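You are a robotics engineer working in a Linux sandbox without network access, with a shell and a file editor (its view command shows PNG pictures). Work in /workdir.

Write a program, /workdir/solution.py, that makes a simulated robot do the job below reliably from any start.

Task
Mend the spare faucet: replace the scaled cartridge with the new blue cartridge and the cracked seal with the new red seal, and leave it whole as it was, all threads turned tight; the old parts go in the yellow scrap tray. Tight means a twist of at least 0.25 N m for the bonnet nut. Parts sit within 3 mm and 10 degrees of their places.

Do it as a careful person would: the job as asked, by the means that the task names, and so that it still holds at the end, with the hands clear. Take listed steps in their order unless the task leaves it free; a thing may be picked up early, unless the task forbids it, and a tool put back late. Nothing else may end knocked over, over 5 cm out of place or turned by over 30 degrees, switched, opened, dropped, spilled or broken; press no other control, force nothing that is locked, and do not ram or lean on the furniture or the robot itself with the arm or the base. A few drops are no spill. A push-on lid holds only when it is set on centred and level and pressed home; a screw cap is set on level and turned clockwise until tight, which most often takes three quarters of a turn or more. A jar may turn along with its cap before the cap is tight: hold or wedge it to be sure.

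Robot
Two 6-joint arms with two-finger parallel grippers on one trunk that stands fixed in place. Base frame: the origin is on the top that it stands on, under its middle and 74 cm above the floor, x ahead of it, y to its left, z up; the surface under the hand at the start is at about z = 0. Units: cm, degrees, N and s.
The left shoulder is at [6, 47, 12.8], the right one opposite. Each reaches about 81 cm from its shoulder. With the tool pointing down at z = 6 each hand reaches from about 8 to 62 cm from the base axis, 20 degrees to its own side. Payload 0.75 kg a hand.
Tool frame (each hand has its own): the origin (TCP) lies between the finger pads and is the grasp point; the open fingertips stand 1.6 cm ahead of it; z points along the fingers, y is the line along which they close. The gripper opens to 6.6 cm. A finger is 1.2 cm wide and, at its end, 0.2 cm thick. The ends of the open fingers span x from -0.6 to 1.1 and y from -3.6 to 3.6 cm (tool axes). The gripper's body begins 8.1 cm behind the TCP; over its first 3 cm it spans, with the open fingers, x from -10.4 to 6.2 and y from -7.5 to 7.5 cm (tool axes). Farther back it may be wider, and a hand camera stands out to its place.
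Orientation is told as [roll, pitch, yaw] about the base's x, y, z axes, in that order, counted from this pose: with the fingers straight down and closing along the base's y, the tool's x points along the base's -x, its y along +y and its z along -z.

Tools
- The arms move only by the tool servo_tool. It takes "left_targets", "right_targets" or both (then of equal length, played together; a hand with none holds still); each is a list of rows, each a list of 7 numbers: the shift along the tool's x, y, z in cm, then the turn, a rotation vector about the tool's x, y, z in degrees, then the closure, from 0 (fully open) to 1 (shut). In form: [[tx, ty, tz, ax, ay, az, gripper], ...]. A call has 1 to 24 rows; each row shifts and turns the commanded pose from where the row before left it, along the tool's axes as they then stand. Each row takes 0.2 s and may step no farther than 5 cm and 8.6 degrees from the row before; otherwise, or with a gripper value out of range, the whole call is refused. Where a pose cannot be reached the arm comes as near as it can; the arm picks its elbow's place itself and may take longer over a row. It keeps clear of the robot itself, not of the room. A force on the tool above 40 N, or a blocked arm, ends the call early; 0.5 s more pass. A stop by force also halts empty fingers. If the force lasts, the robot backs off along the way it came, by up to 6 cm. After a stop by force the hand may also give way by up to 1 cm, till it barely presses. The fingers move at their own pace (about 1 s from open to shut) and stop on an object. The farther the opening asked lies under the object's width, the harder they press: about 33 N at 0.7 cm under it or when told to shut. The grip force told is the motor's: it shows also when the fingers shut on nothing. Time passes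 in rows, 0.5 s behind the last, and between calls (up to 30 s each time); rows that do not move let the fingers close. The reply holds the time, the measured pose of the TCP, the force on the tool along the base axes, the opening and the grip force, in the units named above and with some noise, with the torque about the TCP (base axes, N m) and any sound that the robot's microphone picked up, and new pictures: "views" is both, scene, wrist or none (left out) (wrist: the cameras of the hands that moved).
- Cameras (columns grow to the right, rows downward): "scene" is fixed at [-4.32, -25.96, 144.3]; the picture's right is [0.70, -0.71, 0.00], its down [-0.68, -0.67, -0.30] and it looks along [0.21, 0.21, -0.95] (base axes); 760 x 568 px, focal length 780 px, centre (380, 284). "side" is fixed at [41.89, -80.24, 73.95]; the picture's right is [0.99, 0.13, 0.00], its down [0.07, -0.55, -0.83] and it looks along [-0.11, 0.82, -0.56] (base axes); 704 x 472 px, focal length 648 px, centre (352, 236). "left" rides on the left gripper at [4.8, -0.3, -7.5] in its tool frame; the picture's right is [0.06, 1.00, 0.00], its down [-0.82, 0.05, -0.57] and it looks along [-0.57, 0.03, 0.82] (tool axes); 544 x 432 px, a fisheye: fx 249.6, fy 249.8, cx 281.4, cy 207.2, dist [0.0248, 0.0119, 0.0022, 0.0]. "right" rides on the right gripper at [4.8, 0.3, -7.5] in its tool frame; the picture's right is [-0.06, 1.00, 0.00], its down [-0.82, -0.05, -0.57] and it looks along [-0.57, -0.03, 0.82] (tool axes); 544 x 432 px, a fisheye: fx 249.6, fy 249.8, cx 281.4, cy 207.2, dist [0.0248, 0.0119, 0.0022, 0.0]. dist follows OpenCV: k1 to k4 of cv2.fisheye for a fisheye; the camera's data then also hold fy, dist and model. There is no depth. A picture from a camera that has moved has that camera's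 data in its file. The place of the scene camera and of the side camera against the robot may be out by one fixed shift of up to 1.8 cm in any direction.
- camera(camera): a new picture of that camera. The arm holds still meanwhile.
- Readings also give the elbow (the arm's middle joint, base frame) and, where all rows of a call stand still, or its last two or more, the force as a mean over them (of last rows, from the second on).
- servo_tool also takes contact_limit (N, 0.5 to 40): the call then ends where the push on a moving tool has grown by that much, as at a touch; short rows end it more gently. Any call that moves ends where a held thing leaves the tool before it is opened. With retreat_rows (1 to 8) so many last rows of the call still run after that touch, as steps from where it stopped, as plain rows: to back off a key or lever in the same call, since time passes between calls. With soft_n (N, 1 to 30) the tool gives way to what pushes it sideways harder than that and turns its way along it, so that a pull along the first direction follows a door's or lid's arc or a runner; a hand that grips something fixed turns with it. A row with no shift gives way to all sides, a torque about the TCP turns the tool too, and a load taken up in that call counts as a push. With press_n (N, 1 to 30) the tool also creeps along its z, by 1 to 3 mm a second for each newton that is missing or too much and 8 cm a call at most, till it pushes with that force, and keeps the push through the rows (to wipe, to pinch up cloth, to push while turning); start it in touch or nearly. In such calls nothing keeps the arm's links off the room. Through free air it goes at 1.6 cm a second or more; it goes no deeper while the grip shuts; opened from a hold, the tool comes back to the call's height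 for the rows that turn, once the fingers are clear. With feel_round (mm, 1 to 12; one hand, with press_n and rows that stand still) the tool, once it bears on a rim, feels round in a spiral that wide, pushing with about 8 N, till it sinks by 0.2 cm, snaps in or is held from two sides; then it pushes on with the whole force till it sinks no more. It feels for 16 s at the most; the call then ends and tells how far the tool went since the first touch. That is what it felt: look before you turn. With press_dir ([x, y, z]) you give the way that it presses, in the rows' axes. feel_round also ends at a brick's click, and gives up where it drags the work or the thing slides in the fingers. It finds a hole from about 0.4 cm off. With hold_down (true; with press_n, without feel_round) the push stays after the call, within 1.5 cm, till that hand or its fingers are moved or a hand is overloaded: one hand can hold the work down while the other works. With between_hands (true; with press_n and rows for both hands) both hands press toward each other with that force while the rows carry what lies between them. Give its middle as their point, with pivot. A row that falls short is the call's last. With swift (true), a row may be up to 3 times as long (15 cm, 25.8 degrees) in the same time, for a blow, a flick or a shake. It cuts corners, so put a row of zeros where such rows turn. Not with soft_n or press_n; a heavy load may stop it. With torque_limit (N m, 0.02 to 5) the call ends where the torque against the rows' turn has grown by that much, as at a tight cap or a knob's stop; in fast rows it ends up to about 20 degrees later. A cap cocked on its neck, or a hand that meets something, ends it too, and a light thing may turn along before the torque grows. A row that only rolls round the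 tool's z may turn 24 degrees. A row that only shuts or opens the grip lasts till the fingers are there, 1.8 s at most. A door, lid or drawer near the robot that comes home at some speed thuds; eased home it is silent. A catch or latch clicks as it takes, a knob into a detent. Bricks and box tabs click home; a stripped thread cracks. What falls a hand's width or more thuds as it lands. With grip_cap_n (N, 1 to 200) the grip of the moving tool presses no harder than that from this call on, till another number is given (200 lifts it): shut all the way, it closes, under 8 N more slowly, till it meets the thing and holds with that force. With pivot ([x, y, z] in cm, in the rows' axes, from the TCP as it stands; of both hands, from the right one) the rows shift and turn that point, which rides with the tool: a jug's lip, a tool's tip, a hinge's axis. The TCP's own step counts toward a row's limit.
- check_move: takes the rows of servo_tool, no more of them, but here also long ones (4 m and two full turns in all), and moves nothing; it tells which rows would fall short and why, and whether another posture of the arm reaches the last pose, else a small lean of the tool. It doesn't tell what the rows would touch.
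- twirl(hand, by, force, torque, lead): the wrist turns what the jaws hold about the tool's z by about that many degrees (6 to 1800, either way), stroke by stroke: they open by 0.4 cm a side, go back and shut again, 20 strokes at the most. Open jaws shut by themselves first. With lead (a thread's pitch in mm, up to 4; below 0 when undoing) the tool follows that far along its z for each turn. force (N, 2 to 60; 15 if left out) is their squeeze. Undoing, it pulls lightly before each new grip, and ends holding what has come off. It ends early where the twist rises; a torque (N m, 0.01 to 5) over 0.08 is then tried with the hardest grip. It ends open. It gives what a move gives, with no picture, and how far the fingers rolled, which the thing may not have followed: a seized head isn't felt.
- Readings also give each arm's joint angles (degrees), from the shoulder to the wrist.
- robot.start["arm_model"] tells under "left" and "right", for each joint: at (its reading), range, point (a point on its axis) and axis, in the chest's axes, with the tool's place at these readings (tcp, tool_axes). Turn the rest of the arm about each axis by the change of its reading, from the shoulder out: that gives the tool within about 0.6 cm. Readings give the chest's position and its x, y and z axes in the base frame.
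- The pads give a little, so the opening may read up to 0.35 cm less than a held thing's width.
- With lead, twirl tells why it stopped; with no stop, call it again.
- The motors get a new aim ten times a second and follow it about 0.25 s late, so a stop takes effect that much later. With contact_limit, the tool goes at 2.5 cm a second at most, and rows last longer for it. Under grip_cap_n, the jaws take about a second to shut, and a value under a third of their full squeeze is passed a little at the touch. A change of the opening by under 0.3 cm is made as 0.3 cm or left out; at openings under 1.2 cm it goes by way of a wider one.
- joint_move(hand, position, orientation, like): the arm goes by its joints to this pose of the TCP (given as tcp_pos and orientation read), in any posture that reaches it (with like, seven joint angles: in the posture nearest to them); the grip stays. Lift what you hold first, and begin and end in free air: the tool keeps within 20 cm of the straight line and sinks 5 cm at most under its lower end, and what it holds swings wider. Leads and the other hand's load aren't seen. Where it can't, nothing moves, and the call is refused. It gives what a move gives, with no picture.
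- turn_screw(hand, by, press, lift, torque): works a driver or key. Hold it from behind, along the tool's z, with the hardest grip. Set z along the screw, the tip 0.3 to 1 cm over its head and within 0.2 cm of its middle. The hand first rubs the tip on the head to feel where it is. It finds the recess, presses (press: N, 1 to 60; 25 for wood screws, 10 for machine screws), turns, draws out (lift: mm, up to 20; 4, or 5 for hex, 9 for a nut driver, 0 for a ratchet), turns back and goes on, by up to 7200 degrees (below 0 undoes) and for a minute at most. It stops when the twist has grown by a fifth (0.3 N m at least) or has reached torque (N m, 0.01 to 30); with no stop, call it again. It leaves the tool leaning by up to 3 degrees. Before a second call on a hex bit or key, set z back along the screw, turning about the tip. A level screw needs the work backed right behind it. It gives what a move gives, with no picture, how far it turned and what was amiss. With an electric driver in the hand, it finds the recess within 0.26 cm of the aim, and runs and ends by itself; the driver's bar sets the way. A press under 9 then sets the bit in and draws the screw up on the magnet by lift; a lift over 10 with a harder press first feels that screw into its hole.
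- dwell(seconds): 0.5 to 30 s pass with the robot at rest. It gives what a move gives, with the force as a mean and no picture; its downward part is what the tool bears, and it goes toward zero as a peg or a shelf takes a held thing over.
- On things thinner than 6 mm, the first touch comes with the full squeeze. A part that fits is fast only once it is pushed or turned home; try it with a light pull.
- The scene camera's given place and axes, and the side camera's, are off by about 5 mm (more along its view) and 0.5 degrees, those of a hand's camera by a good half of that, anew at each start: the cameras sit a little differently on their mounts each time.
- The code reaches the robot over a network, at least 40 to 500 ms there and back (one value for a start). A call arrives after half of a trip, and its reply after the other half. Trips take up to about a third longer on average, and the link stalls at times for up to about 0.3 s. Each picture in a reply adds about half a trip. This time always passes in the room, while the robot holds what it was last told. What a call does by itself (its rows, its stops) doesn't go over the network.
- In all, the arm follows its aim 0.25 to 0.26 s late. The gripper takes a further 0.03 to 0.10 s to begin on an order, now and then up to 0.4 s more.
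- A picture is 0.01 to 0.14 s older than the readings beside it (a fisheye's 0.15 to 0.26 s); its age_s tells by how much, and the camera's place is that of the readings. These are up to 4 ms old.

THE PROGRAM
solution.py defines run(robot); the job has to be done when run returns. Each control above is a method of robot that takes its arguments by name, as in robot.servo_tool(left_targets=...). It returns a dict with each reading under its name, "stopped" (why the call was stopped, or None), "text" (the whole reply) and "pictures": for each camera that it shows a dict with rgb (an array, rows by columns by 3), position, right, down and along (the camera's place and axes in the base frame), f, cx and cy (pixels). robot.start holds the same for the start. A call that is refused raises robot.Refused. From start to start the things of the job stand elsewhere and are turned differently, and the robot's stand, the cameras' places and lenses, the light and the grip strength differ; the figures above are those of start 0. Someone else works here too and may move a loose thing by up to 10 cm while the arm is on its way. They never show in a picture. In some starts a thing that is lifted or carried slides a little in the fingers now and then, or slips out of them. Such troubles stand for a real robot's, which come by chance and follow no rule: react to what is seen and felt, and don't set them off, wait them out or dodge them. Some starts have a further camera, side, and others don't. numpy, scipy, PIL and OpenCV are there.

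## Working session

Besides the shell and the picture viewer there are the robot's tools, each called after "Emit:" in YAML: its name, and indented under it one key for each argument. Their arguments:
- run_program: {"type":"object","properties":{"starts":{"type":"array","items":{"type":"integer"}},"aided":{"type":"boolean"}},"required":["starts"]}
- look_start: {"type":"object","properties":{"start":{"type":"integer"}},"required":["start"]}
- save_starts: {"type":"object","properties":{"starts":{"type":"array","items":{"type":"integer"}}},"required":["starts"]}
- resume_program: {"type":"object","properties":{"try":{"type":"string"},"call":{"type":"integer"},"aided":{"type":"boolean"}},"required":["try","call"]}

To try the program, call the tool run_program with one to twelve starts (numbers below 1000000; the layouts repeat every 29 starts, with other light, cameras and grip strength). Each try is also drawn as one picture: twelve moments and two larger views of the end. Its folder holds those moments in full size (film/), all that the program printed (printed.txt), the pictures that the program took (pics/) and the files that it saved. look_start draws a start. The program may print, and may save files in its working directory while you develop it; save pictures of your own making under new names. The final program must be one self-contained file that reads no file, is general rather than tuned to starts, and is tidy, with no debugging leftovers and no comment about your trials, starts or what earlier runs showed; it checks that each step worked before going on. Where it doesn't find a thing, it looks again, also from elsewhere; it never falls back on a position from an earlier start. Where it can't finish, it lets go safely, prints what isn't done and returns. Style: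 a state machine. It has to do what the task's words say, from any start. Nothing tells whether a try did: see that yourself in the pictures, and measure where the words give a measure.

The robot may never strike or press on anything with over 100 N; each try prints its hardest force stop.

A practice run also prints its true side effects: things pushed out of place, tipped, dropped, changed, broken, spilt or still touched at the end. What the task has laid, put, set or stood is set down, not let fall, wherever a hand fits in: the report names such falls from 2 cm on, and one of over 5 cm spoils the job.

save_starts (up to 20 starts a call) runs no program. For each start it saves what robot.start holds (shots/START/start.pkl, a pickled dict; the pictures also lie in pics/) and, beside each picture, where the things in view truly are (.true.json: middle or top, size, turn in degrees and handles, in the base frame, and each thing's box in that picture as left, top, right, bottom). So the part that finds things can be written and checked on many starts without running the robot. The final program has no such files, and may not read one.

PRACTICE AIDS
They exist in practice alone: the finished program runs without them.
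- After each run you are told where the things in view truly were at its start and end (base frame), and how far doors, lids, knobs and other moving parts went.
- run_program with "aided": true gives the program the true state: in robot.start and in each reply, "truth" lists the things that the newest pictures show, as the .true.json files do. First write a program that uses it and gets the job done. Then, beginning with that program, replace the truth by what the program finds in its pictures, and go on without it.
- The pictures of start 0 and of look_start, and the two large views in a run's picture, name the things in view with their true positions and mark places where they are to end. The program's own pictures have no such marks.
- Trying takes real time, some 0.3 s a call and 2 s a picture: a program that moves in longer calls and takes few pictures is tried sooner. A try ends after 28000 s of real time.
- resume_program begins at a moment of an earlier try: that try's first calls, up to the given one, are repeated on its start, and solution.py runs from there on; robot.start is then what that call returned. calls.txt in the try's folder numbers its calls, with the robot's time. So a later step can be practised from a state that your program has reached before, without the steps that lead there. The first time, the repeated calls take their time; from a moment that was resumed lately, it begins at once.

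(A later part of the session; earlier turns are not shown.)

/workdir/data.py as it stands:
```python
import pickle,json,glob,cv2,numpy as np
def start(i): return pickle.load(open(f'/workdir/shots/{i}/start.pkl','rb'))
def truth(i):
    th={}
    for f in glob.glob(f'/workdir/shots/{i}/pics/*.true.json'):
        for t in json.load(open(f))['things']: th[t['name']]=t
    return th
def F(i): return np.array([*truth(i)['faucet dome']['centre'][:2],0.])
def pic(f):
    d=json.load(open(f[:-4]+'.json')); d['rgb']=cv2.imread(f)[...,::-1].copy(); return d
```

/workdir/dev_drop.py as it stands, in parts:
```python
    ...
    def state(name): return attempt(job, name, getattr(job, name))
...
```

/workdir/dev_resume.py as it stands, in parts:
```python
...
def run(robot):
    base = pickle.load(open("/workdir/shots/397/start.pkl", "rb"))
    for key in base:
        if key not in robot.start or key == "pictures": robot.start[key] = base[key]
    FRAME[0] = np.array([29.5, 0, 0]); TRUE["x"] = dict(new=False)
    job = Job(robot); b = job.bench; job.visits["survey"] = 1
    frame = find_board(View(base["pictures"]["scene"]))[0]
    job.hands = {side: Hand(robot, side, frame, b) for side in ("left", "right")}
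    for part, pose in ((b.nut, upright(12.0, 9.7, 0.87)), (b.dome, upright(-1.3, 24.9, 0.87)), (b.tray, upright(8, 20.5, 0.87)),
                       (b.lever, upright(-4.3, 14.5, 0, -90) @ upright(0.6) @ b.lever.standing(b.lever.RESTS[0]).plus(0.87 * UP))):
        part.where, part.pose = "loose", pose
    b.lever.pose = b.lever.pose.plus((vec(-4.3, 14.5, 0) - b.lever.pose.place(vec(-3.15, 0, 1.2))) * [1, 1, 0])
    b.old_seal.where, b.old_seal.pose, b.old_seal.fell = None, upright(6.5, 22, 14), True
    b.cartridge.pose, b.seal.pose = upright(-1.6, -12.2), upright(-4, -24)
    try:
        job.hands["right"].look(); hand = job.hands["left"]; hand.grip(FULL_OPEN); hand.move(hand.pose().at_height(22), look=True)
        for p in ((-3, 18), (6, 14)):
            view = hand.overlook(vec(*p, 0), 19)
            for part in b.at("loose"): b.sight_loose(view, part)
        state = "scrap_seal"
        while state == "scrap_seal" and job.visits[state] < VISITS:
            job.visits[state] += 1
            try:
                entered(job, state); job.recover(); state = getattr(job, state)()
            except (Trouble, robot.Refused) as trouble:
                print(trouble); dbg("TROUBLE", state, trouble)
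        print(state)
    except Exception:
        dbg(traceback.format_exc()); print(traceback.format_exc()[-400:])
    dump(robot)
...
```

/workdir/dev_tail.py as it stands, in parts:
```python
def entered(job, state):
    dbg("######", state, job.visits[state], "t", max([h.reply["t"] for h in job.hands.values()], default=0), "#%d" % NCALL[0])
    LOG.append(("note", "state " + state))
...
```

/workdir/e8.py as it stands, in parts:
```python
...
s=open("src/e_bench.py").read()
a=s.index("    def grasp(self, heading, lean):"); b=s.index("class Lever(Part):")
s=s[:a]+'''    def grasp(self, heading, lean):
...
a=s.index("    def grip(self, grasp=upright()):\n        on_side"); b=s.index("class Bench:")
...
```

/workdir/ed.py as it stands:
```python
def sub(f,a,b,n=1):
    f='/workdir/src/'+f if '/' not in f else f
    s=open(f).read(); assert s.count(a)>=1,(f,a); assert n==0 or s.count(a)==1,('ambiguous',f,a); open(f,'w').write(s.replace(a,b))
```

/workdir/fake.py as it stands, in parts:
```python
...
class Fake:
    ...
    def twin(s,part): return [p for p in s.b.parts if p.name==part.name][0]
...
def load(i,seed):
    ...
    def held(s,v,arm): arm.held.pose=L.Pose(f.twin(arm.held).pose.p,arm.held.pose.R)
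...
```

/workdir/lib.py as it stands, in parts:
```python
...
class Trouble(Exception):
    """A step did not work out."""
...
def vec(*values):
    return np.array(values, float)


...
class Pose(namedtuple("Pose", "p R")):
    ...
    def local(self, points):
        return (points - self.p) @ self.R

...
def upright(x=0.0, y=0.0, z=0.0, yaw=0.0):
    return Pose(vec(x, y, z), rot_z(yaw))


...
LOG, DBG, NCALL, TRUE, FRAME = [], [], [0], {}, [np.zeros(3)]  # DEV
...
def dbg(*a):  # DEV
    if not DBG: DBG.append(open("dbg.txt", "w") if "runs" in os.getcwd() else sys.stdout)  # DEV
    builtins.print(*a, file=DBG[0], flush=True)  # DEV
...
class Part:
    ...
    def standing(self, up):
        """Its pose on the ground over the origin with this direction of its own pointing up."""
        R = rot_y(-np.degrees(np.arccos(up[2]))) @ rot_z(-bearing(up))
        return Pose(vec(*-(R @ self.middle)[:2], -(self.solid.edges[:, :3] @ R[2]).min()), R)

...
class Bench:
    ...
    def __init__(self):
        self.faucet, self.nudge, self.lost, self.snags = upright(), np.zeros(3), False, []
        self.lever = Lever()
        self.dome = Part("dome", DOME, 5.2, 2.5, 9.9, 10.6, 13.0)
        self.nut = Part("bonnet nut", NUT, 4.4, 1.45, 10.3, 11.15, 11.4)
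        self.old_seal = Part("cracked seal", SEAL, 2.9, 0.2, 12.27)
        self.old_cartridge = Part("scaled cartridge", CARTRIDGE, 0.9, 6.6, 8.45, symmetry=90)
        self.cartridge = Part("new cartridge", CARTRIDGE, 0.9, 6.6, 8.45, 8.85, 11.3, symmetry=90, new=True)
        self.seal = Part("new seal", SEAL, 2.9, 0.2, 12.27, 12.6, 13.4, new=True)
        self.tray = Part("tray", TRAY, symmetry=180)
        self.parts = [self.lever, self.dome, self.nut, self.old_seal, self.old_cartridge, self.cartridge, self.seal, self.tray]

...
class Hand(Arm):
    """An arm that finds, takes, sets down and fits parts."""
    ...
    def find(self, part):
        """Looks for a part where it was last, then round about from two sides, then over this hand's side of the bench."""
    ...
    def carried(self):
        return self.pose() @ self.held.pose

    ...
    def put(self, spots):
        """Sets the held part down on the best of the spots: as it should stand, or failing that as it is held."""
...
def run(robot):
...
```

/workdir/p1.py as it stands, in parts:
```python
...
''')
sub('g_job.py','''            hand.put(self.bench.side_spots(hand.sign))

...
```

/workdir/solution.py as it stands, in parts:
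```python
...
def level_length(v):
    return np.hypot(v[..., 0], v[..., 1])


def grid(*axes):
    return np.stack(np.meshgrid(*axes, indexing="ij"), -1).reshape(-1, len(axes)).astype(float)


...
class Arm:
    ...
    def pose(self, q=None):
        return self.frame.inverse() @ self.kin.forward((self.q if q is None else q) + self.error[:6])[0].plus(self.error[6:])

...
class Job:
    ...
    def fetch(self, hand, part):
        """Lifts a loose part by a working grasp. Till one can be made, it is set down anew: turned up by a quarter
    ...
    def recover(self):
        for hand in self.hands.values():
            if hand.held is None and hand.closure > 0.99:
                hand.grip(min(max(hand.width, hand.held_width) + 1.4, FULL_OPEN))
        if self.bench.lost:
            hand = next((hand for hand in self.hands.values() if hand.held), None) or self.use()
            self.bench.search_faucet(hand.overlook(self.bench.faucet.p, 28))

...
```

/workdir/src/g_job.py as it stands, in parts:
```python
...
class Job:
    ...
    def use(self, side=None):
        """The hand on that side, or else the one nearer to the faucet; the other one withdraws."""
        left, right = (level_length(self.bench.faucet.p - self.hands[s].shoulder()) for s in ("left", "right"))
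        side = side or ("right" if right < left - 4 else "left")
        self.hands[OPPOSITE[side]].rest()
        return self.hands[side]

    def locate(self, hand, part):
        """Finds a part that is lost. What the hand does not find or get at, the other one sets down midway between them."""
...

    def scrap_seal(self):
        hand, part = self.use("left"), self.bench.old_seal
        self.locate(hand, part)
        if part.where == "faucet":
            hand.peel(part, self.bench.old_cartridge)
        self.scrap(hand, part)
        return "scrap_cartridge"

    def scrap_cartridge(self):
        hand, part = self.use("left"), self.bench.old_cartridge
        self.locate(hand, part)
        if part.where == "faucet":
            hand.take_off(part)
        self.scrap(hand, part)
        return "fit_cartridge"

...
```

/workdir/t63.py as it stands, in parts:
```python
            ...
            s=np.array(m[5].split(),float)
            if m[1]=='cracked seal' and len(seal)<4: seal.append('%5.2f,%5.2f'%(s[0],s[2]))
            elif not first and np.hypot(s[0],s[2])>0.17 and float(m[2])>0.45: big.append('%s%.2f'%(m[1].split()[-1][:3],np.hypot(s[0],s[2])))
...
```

View /workdir/pics/m.png

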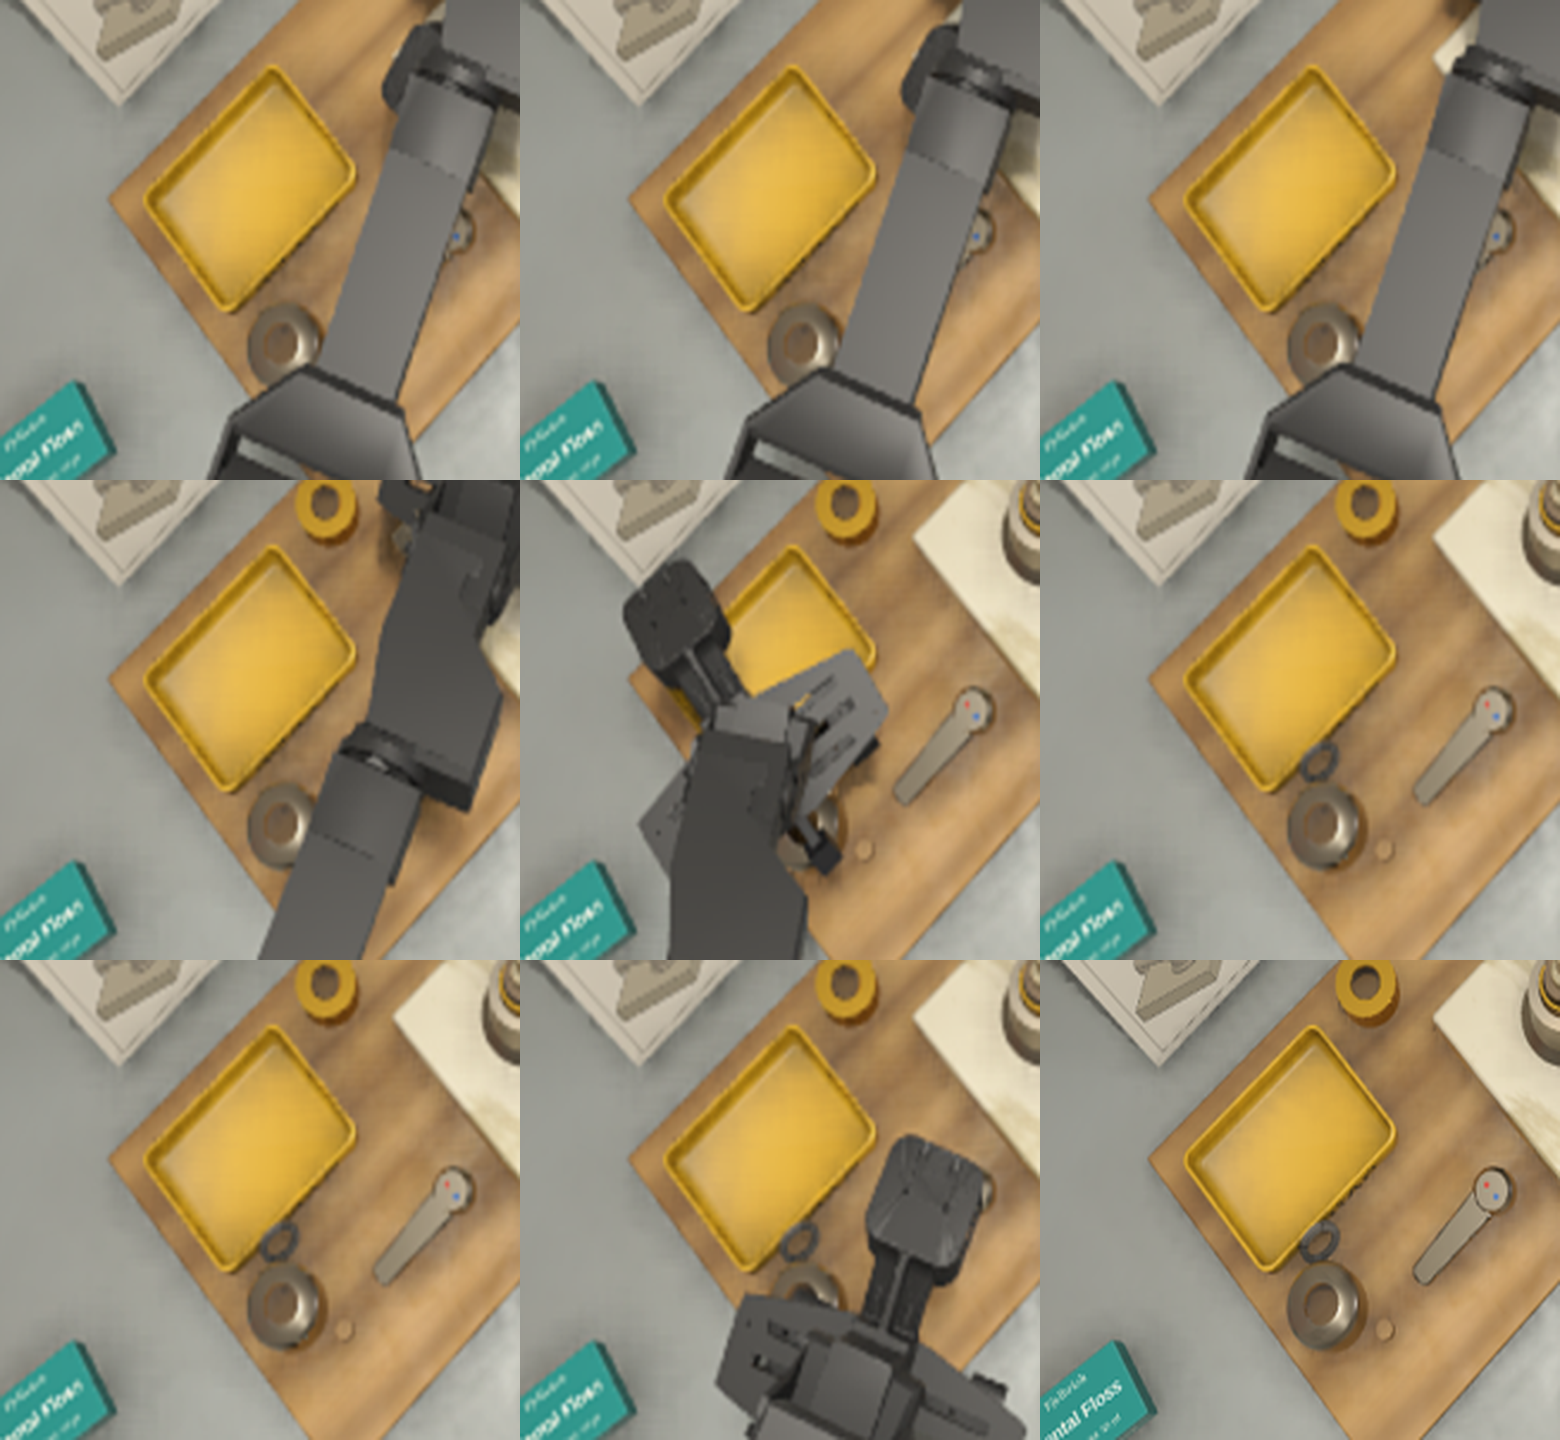

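```bash
cd /workdir && cat fake.py | head -120; cat ed.py; cat build.py; sed -n 1,60p dev_tail.py
```

```text
"""Kinematic stand-in with perfect sight, for dry runs: catches crashes, unreachable poses, lack of room, bad rows."""
import numpy as np, os, sys, json, importlib.util, io, time, traceback
from scipy.spatial.transform import Rotation as Rot
import data
class Refused(Exception): pass
class Fake:
    Refused=Refused
    def __init__(s,i,L,seed=None):
        s.L=L; s.start=data.start(i); T=data.truth(i); s.F=data.F(i); s.notes=[]
        s.kin={h:L.Kinematics(s.start,h) for h in ('left','right')}; s.q={h:s.kin[h].home.copy() for h in s.kin}
        s.c={h:s.kin[h].forward(s.q[h])[0] for h in s.kin}; s.w={h:6.6 for h in s.kin}; s.t=0; s.n=0; s.pics=0
        s.b=b=L.Bench(); b.tray.where,b.tray.pose='loose',L.upright(8,20.5,.87); b.seal.where,b.seal.pose='loose',L.upright(-4,-24,1.7)
        c=[t for n,t in T.items() if 'blue cart' in n][0]; p=np.array(c['centre'])-s.F; s.rng=np.random.RandomState((seed or 0)+7*i); s.seed=seed
        b.cartridge.where='loose'
        yaw=c['yaw']+90 if seed is None else s.rng.uniform(0,360)
        b.cartridge.pose=L.upright(p[0],p[1],c['foot_top_z'][0],yaw) if c['tilt']<5 else L.Pose(p+[3.75,0,0],L.rot_z(180)@L.rot_y(90)@L.rot_z(70))
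        s.held={h:None for h in s.kin}; s.turns=0.; s.heard=''; s.takes=0; s.drop=((seed//10)%100,seed%10) if (seed or 0)>=1000 else None
    def tool(s,h): return s.kin[h].forward(s.q[h])[0].plus(-s.F)
    def world(s,part):
        if part.where=='hand': return s.tool([h for h in s.held if s.held[h] is part][0])@part.pose
        return s.b.pose_of(part)
    def twin(s,part): return [p for p in s.b.parts if p.name==part.name][0]
    def rep(s,views=None,stopped=None):
        r=dict(s.start); r['t']=round(s.t,1); r['text']=s.heard; s.heard=''; r['stopped']=stopped; s.n+=1
        for h in s.kin:
            p,R=s.kin[h].forward(s.q[h])[0]; r[h+'_tcp_pos']=list(p); r[h+'_orientation']=list(Rot.from_matrix(R@np.diag([-1,1,-1])).as_euler('xyz',degrees=True))
            r[h+'_joint angles']=list(np.degrees(np.insert(s.q[h],2,0))); r[h+'_width']=s.w[h]; r[h+'_grip_force']=10.*bool(s.held[h])
        s.pics+=bool(views); return r
    def say(s,*a):
        a=' '.join(str(x) for x in a)
        if not s.notes or s.notes[-1][:22]!=a[:22]: s.notes.append(a); s.L.dbg('!!!',a)
    def lands(s,part):
        L=s.L
        if part is s.b.lever and part.where=='loose' and part.pose.R[2,0]<-.4:
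            up=part.pose.R[2]; rest=part.RESTS[(part.RESTS@(up*[0,1,1])).argmax()]; ax=np.cross(part.pose.R@rest,L.UP); a=np.arccos(up@rest)
            s.say('topples',up.round(2)); part.pose=L.Pose(part.pose.p,L.rot(L.unit(ax)*a)@part.pose.R)
        if part.where=='loose' and min(abs(part.pose.tilt-t) for t in (0,11,90,180))>4: s.say('TILTED',part.name,part.pose.tilt)
        if part.where=='loose': part.pose=part.pose.plus((s.floor(part,part.pose)-part.pose.place(part.solid.edges[:,:3])[:,2].min())*s.L.UP)
    def floor(s,part,pose):
        if np.hypot(*pose.p[:2])<1.5: return 10.9 if part is s.b.nut else part.seat
        return s.b.ground(pose.place(part.middle),part)
    def servo_tool(s,left_targets=None,right_targets=None,views=None,**k):
        L,b=s.L,s.b; h,rows=('left',left_targets) if left_targets else ('right',right_targets); stopped=None
        assert 1<=len(rows)<=24; json.dumps([rows,k])
        if k.get('press_n',0)>20: s.heard='heard: snap'
        for r in rows:
            assert np.linalg.norm(r[:3])<=5 and np.linalg.norm(r[3:6])<=(24 if r[3]==r[4]==0 else 8.6) and 0<=r[6]<=1,r
            s.c[h]=goal=s.c[h]@L.Pose(np.array(r[:3]),L.rot(np.radians(r[3:6]))); part=s.held[h]; s.t+=.2
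            if part and 6.6*(1-r[6])>s.w[h]+.1:
                pose=s.world(part); s.held[h]=None; on=np.hypot(*pose.p[:2])<1; low=pose.place(part.points)[:,2].min()-s.floor(part,pose)
                if low>.4: s.say('dropped',part.name,low)
                if on and part.symmetry and abs(L.wrap(pose.yaw))>8: s.say('WRONG YAW',part.name,pose.yaw)
                part.where,part.pose=('faucet',L.upright(z=pose.p[2])) if on else ('loose',pose); s.lands(part); part=None
            if part is b.nut and np.hypot(*s.world(part).p[:2])<1 and s.world(part).p[2]<11 and abs(r[5])>.5 and r[3]==0:
                s.turns=min(s.turns-r[5]/360,4.4)
                if s.turns<0 and 'torque_limit' in k: s.turns=0; stopped='torque'; s.c[h]=s.kin[h].forward(s.q[h])[0]; break
                part.pose=(s.tool(h).inverse()@s.world(part).at_height(10.3+s.turns*.6/4.4))
            elif part:
                pose=goal.plus(-s.F)@part.pose; low=pose.place(part.points)[:,2].min()-s.floor(part,pose)
                if part is b.nut and s.turns<4.39: goal=goal.at_height(s.tool(h).p[2])
                elif low<0: goal=goal.plus(-low*L.UP)
            s.q[h],m=s.kin[h].inverse(goal,s.q[h]); lim=s.kin[h].limits
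            if m>0.5 or s.q[h][0]>np.radians(76) or (s.q[h]<lim[:,0]).any() or (s.q[h]>lim[:,1]).any(): s.say('short',h,round(m,2),(goal.p-s.F).round(1),np.degrees(s.q[h]).round())
            if abs(np.degrees(s.q[h][4]))<7: s.say('singular',h,(goal.p-s.F).round(1),np.degrees(s.q[h]).round())
            t=s.tool(h)
            if not part:
                w0=s.w[h]; s.w[h]=6.6*(1-r[6])
                if r[6]>.99 or 'grip_cap_n' in k and k['grip_cap_n']<20:
                    best=[]
                    for p in b.parts[:-1]:
                        if p.where in('faucet','loose'):
                            x,y,z=t.local(b.pose_of(p).place(p.solid.edges[:,:3])).T; m=(z<1.62)&(z>-1.1)&(x>-.16-.2*(1.62-z))&(x<.876+.075*(1.62-z))&(abs(y)<max(w0/2+.05,.3))
                            if m.sum()>2: best.append((round(np.ptp(y[m]),2),-b.parts.index(p),p))
                    if best and r[6]<.99: s.w[h]=max(s.w[h],max(best)[0]-.06)
                    elif best: w,_,p=max(best); p.pose,p.where=t.inverse()@b.pose_of(p),'hand'; s.held[h]=p; s.w[h]=w-.06; s.takes+=1
            elif s.drop and s.takes==s.drop[0] and s.world(part).p[2]>5 and np.hypot(*s.world(part).p[:2])>9:
                st=part.stances()[0]; st=st[s.drop[1]%len(st)]; c=s.world(part).p; things=b.obstacles()
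                for _ in range(300):
                    q=c+s.rng.uniform(-9,9,3); pose=L.upright(q[0],q[1],b.ground(q),s.rng.uniform(0,360))@st
                    if np.linalg.norm(pose.place(part.points)[:,None,:2]-things[:,:2],axis=-1).min()>1 and not L.inside(L.SLAB,q,-2): break
                part.where,part.pose=('loose',pose); s.held[h]=None; s.w[h]=0; s.drop=None; s.say('SLIP',part.name,pose.p.round(),round(pose.tilt)); s.c[h]=s.kin[h].forward(s.q[h])[0]; stopped='left the tool'; break
            for p in b.at('loose')+b.at('faucet')+[None]:
                pts=b.pose_of(p).place(p.points) if p else np.vstack([L.BODY.edges[::29,:3],L.SLAB_RIM[0]])
                near=np.abs(t.local(pts)[:,1])<s.w[h]/2+.25; near&=t.local(pts)[:,2]>-5
                if (~near).any() and L.clearance(t,s.w[h],pts[~near])<.01 and not (p and p.where=='faucet' and np.hypot(*t.p[:2])<1.5): s.say('hand hits',p.name if p else 'body',t.p.round(1))
                if part and np.hypot(*s.world(part).p[:2])>.6 and np.linalg.norm(s.world(part).place(part.points)[:,None]-pts,axis=-1).min()<.3 and not (p is b.tray and b.in_tray(s.world(part).p,1.5)): s.say('load hits',p.name if p else 'body',t.p.round(1))
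            if (t.place(L.HAND_BODY)@[1,0,-.35]).max()>19.5: s.say('leaflet',t.p.round(1),(t.place(L.HAND_BODY)@[1,0,-.35]).max())
            if t.place(np.vstack([L.HAND_CORNERS,L.FINGERTIPS*[1,.5,1]]))[:,2].min()<-.1: s.say('floor',t.p.round(1))
        s.t+=0.6+.2*bool(views); return s.rep(views,stopped)
    def camera(s,camera): s.t+=0.3; return s.rep(True)
    def check_move(s,**k):
        s.t+=.2; rows=list(k.values())[0]; assert len(rows)<=24; return dict(text='fine')
def load(i,seed):
    sp=importlib.util.spec_from_file_location('sol',os.environ.get('SOL','/workdir/solution.py')); L=importlib.util.module_from_spec(sp); sp.loader.exec_module(L)
    L.Arm.FRICTION=np.zeros(6)+1e-4; L.Arm.felt_strain=lambda s:(s.kin.inverse(f.c[s.side],s.q)[0]-s.q)[[1,2]]; L.dump=lambda r:None; f=Fake(i,L,seed); L.START=1; B=L.Bench
    class V:
        def __init__(s,p=None): s.pose=L.upright(); s.marks=np.ones(3)*50
        def posed(s,p): return s
    L.View=V; L.find_board=lambda v:(L.upright(*f.F),.9); L.Arm.look=lambda s,p=None:V(); L.logged=lambda *a:None
    B.sight_faucet=lambda s,v,c=None:True
    def loose(s,v,part,slack=.5,enough=.33):
        t=f.twin(part); w=f.world(t)
        if np.linalg.norm(w.p-part.pose.p)>1.5 or abs(w.tilt-part.pose.tilt)>25: return False
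        part.pose=part.pose.plus(w.p-part.pose.p); return True
    B.sight_loose=loose
    def held(s,v,arm): arm.held.pose=L.Pose(f.twin(arm.held).pose.p,arm.held.pose.R)
    B.sight_held=lambda s,v,arm:held(s,v,arm) or True; B.sight_seal=lambda s,v,part:np.hypot(*f.world(f.twin(part)).p[:2])<1
    B.sight_lug=lambda s,v,pose:.5*round(np.cos(np.radians(pose.yaw-f.world(f.b.cartridge).yaw)))
    B.gauge=lambda s,v,part,*a,**k:(f.world(f.twin(part)).p[2],.6*(np.hypot(*f.world(f.twin(part)).p[:2])<1))
    B.tinted_spots=lambda s,v,part:[f.world(f.twin(part)).place(L.UP*2)]
    class Search:
        def __init__(s,b,part): s.part=part; s.views=[]; s.height=2
        def add(s,v,c,r):
            part=s.part; s.views.append(v); w=f.world(f.twin(part)); ok=L.level_length(w.place(part.middle)-c)<r+.5
            return L.Find(1,.7*ok,(w@L.upright(yaw=-90*(w.yaw%360//90)) if part.symmetry==90 and w.tilt<5 else w) if ok else L.upright(*c),False)
    L.Search=L.TopSearch=Search; L.Hand.confirm.__defaults__=(Search,())
    def tray(s,v): s.tray.where,s.tray.pose='loose',f.b.tray.pose; return True
    B.search_tray=tray
    return L,f
def one(a):
def sub(f,a,b,n=1):
    f='/workdir/src/'+f if '/' not in f else f
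    s=open(f).read(); assert s.count(a)>=1,(f,a); assert n==0 or s.count(a)==1,('ambiguous',f,a); open(f,'w').write(s.replace(a,b))
import sys,glob,re
# build.py dev <extra file> | final
mode=sys.argv[1]; parts=[open(f).read() for f in sorted(glob.glob('/workdir/src/*.py'))]
if mode!='final':
    parts.insert(1,open('/workdir/dev_head.py').read())
    for f in sys.argv[2:]: parts.append('\n\n'+open(f).read())
src=''.join(parts)
if mode=='final': src=''.join(l for l in src.splitlines(True) if '# DEV' not in l)
compile(src,'solution.py','exec')
open('/workdir/solution.py' if mode!='lib' else '/workdir/lib.py','w').write(src)
def entered(job, state):
    dbg("######", state, job.visits[state], "t", max([h.reply["t"] for h in job.hands.values()], default=0), "#%d" % NCALL[0])
    LOG.append(("note", "state " + state))
_run = run
def run(robot):
    learn(robot.start)
    try:
        _run(robot)
    except Exception:
        dbg(traceback.format_exc()); print(traceback.format_exc()[-200:])
    dump(robot)
```

```bash
cd /workdir && grep -n "def travel" -A48 src/d_arm.py; grep -n "def route" -A30 src/d_arm.py; grep -n "def rest" -A16 src/d_arm.py; grep -n "^def entered" -A12 *.py src/*.py | head -40
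```

```text
201:    def travel(self, goal, look=False):
202-        return self.move(*self.route(goal), look=look)
203-
204-    def rest(self):
205-        """Withdraws to the arm's own side."""
206-        now = self.frame @ self.pose()
207-        if now.p[1] * self.sign < 38 or now.p[2] < 22:
208-            self.travel(self.frame.inverse() @ Pose(vec(24, 42 * self.sign, 26), attitude(0)))
209-
210-    def settle(self, pose, tolerance=0.07, depth=0.15, tries=4):
211-        """Corrects the pose by small steps, with as few of the large joints as will do, since these stick most."""
212-        scale = vec(tolerance, tolerance, depth, *np.radians([1.0, 1.0, 1.2]))
213-        for k in range(tries):
214-            miss, J = pose.change_from(self.pose()) / scale, self.jacobian() / scale[:, None]
215-            dbg("  settle", miss[:3] * scale[:3], np.degrees(miss[3:] * scale[3:]))  # DEV
216-            if np.abs(miss).max() <= 1:
217-                break
218-            for joints in JOINT_SETS:
219-                step = np.linalg.lstsq(J * joints, miss, rcond=None)[0]
220-                if np.abs(J @ step - miss).max() < 0.7:
221-                    break
222-            if not self.follow([self.q + step], insist=k > 0):
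223-                raise Trouble("the %s hand was held up" % self.side)
224-        dbg("  settled", pose.p - self.pose().p)  # DEV
225-
226-    def arc(self, joint, distance, way=UP):
227-        """The steps by which one joint alone goes a distance along `way`. At the faucet's height the shoulder takes
228-        the hand straight up or down; the wrist, which is the finest, takes a leaning hand inward as it sinks."""
229-        step = np.eye(6)[joint] * distance / (way @ self.jacobian()[:3, joint])
230-        return np.outer(np.linspace(0, 1, 2 + int(abs(distance) / 0.35))[1:], step)
231-
232-    def swing(self, joint, distance, **options):
233-        self.follow(self.q + self.arc(joint, distance), **options)
234-
235-    def lower(self, z):
236-        """Sinks to a height by short swings of the shoulder."""
237-        for k in range(7):
238-            above = self.pose().p[2] - z
239-            dbg("  lower", self.pose().p, "%.2f" % above)  # DEV
240-            if above < 0.1:
241-                break
242-            self.swing(SHOULDER, -min(above - 0.03, 0.3), insist=k > 0)
243-
244-    def sink(self, pose, stride=0.9, unload=True):
245-        """Goes down to the pose in short stages, or till something holds the hand up; returns how far it stays above."""
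246-        for _ in range(14):
247-            before = self.pose().p[2]
248-            stage = max(pose.p[2], before - stride)
249-            if before - stage < 0.08:
184:    def route(self, goal):
185-        """Poses that lead up over all that stands in the way, across with the joints turning evenly, and down."""
186-        now, things = self.pose(), self.bench.obstacles()
187-        load = np.vstack([FINGERTIPS, HAND_CORNERS] + ([self.held.pose.place(self.held.points)] if self.held else []))
188-        way = np.vstack([np.linspace(now.p, goal.p, 8)] + [self.pose(q).p for q in np.linspace(self.q, self.posture(goal)[0], 12)])
189-        top = things[level_length(things[:, None] - way).min(1) < 13, 2].max(initial=6) + 0.8
190-
191-        def lifted(pose):
192-            height = top - (load @ pose.R[2]).min()
193-            return self.eased(pose.at_height(height)) if height > pose.p[2] + 0.2 else pose
194-
195-        first, last = lifted(now), lifted(goal)
196-        start, end = self.solve(first, self.q)[0], self.posture(last)[0]
197-        count = int((np.degrees(np.abs(end - start)) / [20, 30, 30, 40, 40, 60]).max()) + 1
198-        across = [lifted(self.pose(q)) for q in np.linspace(start, end, count + 1)[1:-1]]
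199-        return [first] * (first is not now) + across + [last] * (last is not goal) + [goal]
200-
201-    def travel(self, goal, look=False):
202-        return self.move(*self.route(goal), look=look)
203-
204-    def rest(self):
205-        """Withdraws to the arm's own side."""
206-        now = self.frame @ self.pose()
207-        if now.p[1] * self.sign < 38 or now.p[2] < 22:
208-            self.travel(self.frame.inverse() @ Pose(vec(24, 42 * self.sign, 26), attitude(0)))
209-
210-    def settle(self, pose, tolerance=0.07, depth=0.15, tries=4):
211-        """Corrects the pose by small steps, with as few of the large joints as will do, since these stick most."""
212-        scale = vec(tolerance, tolerance, depth, *np.radians([1.0, 1.0, 1.2]))
213-        for k in range(tries):
214-            miss, J = pose.change_from(self.pose()) / scale, self.jacobian() / scale[:, None]
204:    def rest(self):
205-        """Withdraws to the arm's own side."""
206-        now = self.frame @ self.pose()
207-        if now.p[1] * self.sign < 38 or now.p[2] < 22:
208-            self.travel(self.frame.inverse() @ Pose(vec(24, 42 * self.sign, 26), attitude(0)))
209-
210-    def settle(self, pose, tolerance=0.07, depth=0.15, tries=4):
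211-        """Corrects the pose by small steps, with as few of the large joints as will do, since these stick most."""
212-        scale = vec(tolerance, tolerance, depth, *np.radians([1.0, 1.0, 1.2]))
213-        for k in range(tries):
214-            miss, J = pose.change_from(self.pose()) / scale, self.jacobian() / scale[:, None]
215-            dbg("  settle", miss[:3] * scale[:3], np.degrees(miss[3:] * scale[3:]))  # DEV
216-            if np.abs(miss).max() <= 1:
217-                break
218-            for joints in JOINT_SETS:
219-                step = np.linalg.lstsq(J * joints, miss, rcond=None)[0]
220-                if np.abs(J @ step - miss).max() < 0.7:
dev_drop.py:1:def entered(job, state):
dev_drop.py-2-    dbg("######", state, job.visits[state], "t", max([h.reply["t"] for h in job.hands.values()], default=0), "#%d" % NCALL[0])
dev_drop.py-3-    LOG.append(("note", "state " + state))
dev_drop.py-4-def attempt(job, name, action):
dev_drop.py-5-    for visit in range(1, 8):
dev_drop.py-6-        job.visits[name] += 1
dev_drop.py-7-        try:
dev_drop.py-8-            entered(job, name); job.recover(); action()
dev_drop.py-9-            return visit
dev_drop.py-10-        except (Trouble, job.robot.Refused) as trouble:
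dev_drop.py-11-            dbg("TROUBLE", name, trouble)
dev_drop.py-12-    return 0
dev_drop.py-13-def let_fall(job, hand, part, rng):
--
dev_slip.py:36:def entered(job, state):
dev_slip.py-37-    NOW["state"] = state; _entered(job, state)
--
dev_tail.py:1:def entered(job, state):
dev_tail.py-2-    dbg("######", state, job.visits[state], "t", max([h.reply["t"] for h in job.hands.values()], default=0), "#%d" % NCALL[0])
dev_tail.py-3-    LOG.append(("note", "state " + state))
dev_tail.py-4-_run = run
dev_tail.py-5-def run(robot):
dev_tail.py-6-    learn(robot.start)
dev_tail.py-7-    try:
dev_tail.py-8-        _run(robot)
dev_tail.py-9-    except Exception:
dev_tail.py-10-        dbg(traceback.format_exc()); print(traceback.format_exc()[-200:])
dev_tail.py-11-    dump(robot)
```

```bash
cd /workdir && sed -n '120,$p' fake.py; nproc; cat > e90.py <<'EOF'
from ed import sub
sub('g_job.py', '''    def scrap_seal(self):
        hand, part = self.use("left"), self.bench.old_seal
        self.locate(hand, part)
''', '''    def put_off(self, part, state):
        """Tells whether an old part has been out of the hands' reach or sight for long. It is then left to the check, by when
        the parts that stand round about are back on the faucet, and till then it is avoided where it was seen."""
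        if not part.beyond or self.visits[state] <= 5:
            return False
        part.beyond = None
        if part.cramped and level_length(part.pose.p - self.bench.faucet.p) > 7:
            part.where = "loose"
        return True

    def scrap_seal(self):
        hand, part = self.use("left"), self.bench.old_seal
        if self.put_off(part, "scrap_seal"):
            return "scrap_cartridge"
        self.locate(hand, part)
''')
sub('g_job.py', '''        hand, part = self.use("left"), self.bench.old_cartridge
        self.locate(hand, part)
''', '''        hand, part = self.use("left"), self.bench.old_cartridge
        if self.put_off(part, "scrap_cartridge"):
            return "fit_cartridge"
        self.locate(hand, part)
''')
EOF
PYTHONPATH=. python3 e90.py && python3 build.py dev dev_tail.py && cp solution.py /tmp/dev_sol.py && cp old/final_024.py solution.py
```

```text
def one(a):
    i,seed=(int(a),None) if ':' not in a else [int(x) for x in a.split(':')]
    L,f=load(i,seed); out=io.StringIO(); L.DBG[:]=[out]; t0=time.process_time(); so=sys.stdout; sys.stdout=pr=io.StringIO()
    L.run(f); sys.stdout=so; open('/tmp/fake_%s.txt'%a,'w').write(out.getvalue())
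    park=[l.split('[')[1].split(']')[0].split()[:2]+[l.split('] ')[1].split()[0]] for l in out.getvalue().splitlines() if l.startswith('== down')]
    return '@@ %s t %.0f calls %d pics %d cpu %.0f | %s | %s | %s'%(a,f.t,f.n,f.pics,time.process_time()-t0,' '.join('%.0f,%.0f%s'%(float(x),float(y),h) for x,y,h in park),pr.getvalue().strip().replace('\n',' / ')[-330:].replace('The faucet is mended.','OK'),f.notes[:5] or '')
if __name__=='__main__':
    os.environ['OMP_NUM_THREADS']='1'
    from multiprocessing import Pool
    for r in Pool(min(os.cpu_count(),8)).imap(one,sys.argv[1:]): print(r,flush=True)
2
```

```bash
cd /workdir && cat > t62.py <<'EOF'
"""Dry run: an old part slips next to the tray and is not found till the dome is back on."""
import os, sys, io
os.environ['OMP_NUM_THREADS']='1'; os.environ['SOL']='/tmp/dev_sol.py'
import numpy as np, fake
def one(a):
    i,which=a.split(':'); i=int(i)
    L,f=fake.load(i,None); out=io.StringIO(); L.DBG[:]=[out]; so=sys.stdout; sys.stdout=pr=io.StringIO()
    name={'s':'cracked seal','c':'scaled cartridge'}[which]; find,put=L.Hand.find,L.Hand.put; state={'slip':False}
    def myput(s,spots):
        if s.held.name==name and not state['slip']:
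            state['slip']=True; t=f.twin(s.held); f.held[s.side]=None; f.w[s.side]=0
            t.where,t.pose='loose',(L.upright(0.6,20,.87) if which=='s' else L.upright(9,29.5,0,90)@t.standing(L.vec(1,0,0)))
            p=s.held; p.where,p.pose,s.held=None,s.carried(),None
            raise L.Trouble('slipped')
        return put(s,spots)
    def myfind(s,part):
        if part.name==name and f.b.lever.where!='faucet':
            part.beyond=s.side; raise L.Trouble('nf')
        return find(s,part)
    L.Hand.put,L.Hand.find=myput,myfind
    L.run(f); sys.stdout=so
    tray=f.b.tray.pose
    return '%s | seal %s cart %s | %s | %s'%(a,tray.local(f.b.old_seal.pose.p)[:2].round(1),tray.local(f.b.old_cartridge.pose.p)[:2].round(1),' / '.join(x for x in pr.getvalue().strip().split('\n') if not x.endswith(('nf','slipped')))[-250:],f.notes[:4])
if __name__=='__main__':
    from multiprocessing import Pool
    for r in Pool(2).imap(one,sys.argv[1:]): print(r,flush=True)
EOF
time python3 t62.py 20:s 0:s 3:s 7:s 11:s 15:s 20:c 3:c
```

```text
20:s | seal [-1.   0.5] cart [ 1.  -2.5] | The faucet is mended. | []
0:s | seal [-0.   2.5] cart [ 1.  -2.5] | The faucet is mended. | ['TILTED cracked seal 15.006489841624537']
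3:s | seal [1.  1.5] cart [-1.  -2.5] | The faucet is mended. | ['hand hits tray [ 8.8 22.2  2.8]']
7:s | seal [1.  1.5] cart [-1.  -2.5] | The faucet is mended. | ['hand hits tray [ 8.8 22.2  2.8]']
11:s | seal [-1.   0.5] cart [ 1.  -2.5] | The faucet is mended. | []
15:s | seal [-0.   2.5] cart [ 1.  -2.5] | The faucet is mended. | ['TILTED cracked seal 15.006495583593235']
20:c | seal [ 1.  -0.5] cart [-2.8  1.8] | The faucet is mended. | ['load hits tray [ 9.  29.3  3.9]']
3:c | seal [ 1.  -0.5] cart [-2.7  1.5] | The faucet is mended. | ['load hits tray [ 9.  29.3  3.9]']
real	0m26.792s
user	0m50.876s
sys	0m0.398s
```

```bash
cd /workdir && python3 - <<'EOF'
s=open('dev_resume.py').read()
a=s.index('        state = "scrap_seal"'); b=s.index('    except Exception:')
s=s[:a]+'''        def dome_away():
            if b.dome.where != "hand": job.fetch(hand, b.dome)
            hand.put(list(grid([-16, -19], np.arange(10, 29, 3), [0])))
        job.dome_away = dome_away
        b.old_seal.beyond, job.visits["scrap_seal"] = "left", 5
        for state in ("scrap_seal", "scrap_cartridge", "dome_away", "check"):
            for _ in range(5):
                job.visits[state] += 1
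                try:
                    entered(job, state); job.recover(); print(state, "->", getattr(job, state)()); break
                except (Trouble, robot.Refused) as trouble:
                    print(state, trouble); dbg("TROUBLE", state, trouble)
'''+s[b:]
open('dev_resume2.py','w').write(s)
EOF
python3 build.py dev dev_tail.py dev_resume2.py && tail -22 solution.py
```

```text
    b.cartridge.pose, b.seal.pose = upright(-1.6, -12.2), upright(-4, -24)
    try:
        job.hands["right"].look(); hand = job.hands["left"]; hand.grip(FULL_OPEN); hand.move(hand.pose().at_height(22), look=True)
        for p in ((-3, 18), (6, 14)):
            view = hand.overlook(vec(*p, 0), 19)
            for part in b.at("loose"): b.sight_loose(view, part)
        def dome_away():
            if b.dome.where != "hand": job.fetch(hand, b.dome)
            hand.put(list(grid([-16, -19], np.arange(10, 29, 3), [0])))
        job.dome_away = dome_away
        b.old_seal.beyond, job.visits["scrap_seal"] = "left", 5
        for state in ("scrap_seal", "scrap_cartridge", "dome_away", "check"):
            for _ in range(5):
                job.visits[state] += 1
                try:
                    entered(job, state); job.recover(); print(state, "->", getattr(job, state)()); break
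                except (Trouble, robot.Refused) as trouble:
                    print(state, trouble); dbg("TROUBLE", state, trouble)
    except Exception:
        dbg(traceback.format_exc()); print(traceback.format_exc()[-400:])
    dump(robot)
VISITS = 1
```

Emit:
resume_program:
  try: "024_start397"
  call: 123
  aided: true

```text
start 397: the program ran to its end; ended at 449 s after 145 calls; force stops 0; side effects: fc old seal was dropped, not set down; picture: runs/027_start397/film.png
truly, at the start (base frame, cm): new blue cartridge middle [27.9, -12.2, 4.7], turned -26.0 degrees; new red seal middle [25.5, -24.0, 1.9], turned 90.0 degrees; faucet dome middle [29.5, 0.0, 12.0], turned -90.0 degrees; spare faucet lever middle [26.3, 0.0, 15.8], turned -90.0 degrees; yellow scrap tray inside top [37.5, 20.5, 1.3], turned 90.0 degrees; spare faucet body middle [28.0, 0.0, 6.1], turned -90.0 degrees; yellow scrap tray middle [37.5, 20.5, 2.2], turned -90.0 degrees; faucet parts board middle [31.5, 0.0, 1.2], turned -90.0 degrees; faucet leaflet middle [59.2, 3.9, 13.3], turned -89.0 degrees; dental floss pack middle [35.5, 42.0, 1.2], turned -98.0 degrees
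truly, at the end (base frame, cm): new blue cartridge middle [27.9, -12.1, 4.7], turned -26.0 degrees; new red seal middle [25.5, -24.0, 1.9], turned 90.0 degrees; bonnet nut middle [41.5, 9.7, 2.3], turned -136.0 degrees; faucet dome middle [13.7, 21.6, 2.1], turned -126.0 degrees; spare faucet lever middle [25.2, 14.5, 1.7], turned -180.0 degrees; scaled cartridge middle [39.0, 18.1, 5.1], turned -41.0 degrees; cracked seal middle [31.7, 22.8, 2.3], turned 42.0 degrees; yellow scrap tray inside top [37.5, 20.5, 1.3], turned 90.0 degrees; spare faucet body middle [28.0, 0.1, 6.1], turned -90.0 degrees; faucet parts board middle [31.5, 0.0, 1.2], turned -90.0 degrees; blue t-shirt middle [28.3, -60.6, 3.2], its own corners (two of the hem, then the upper outer ends) [[20.4, -61.0, 0.1], [27.6, -60.2, 0.1], [33.3, -70.4, 0.1], [22.8, -52.9, 0.1]], the middle of its top edge [36.7, -62.8, 0.5], 21% lying open; faucet leaflet middle [59.2, 3.9, 13.3], turned -89.0 degrees; yellow scrap tray middle [37.5, 20.5, 2.2], turned -90.0 degrees
scrap_seal -> scrap_cartridge
scrap_cartridge -> fit_cartridge
dome_away -> None
check the left hand does not find the cracked seal
check the right hand cannot get at the cracked seal
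check the left hand does not find the cracked seal
check the right hand cannot get at the cracked seal
check the left hand does not find the cracked seal
```

```bash
cd /workdir && cp old/final_024.py solution.py
```

```text
(no output)
```

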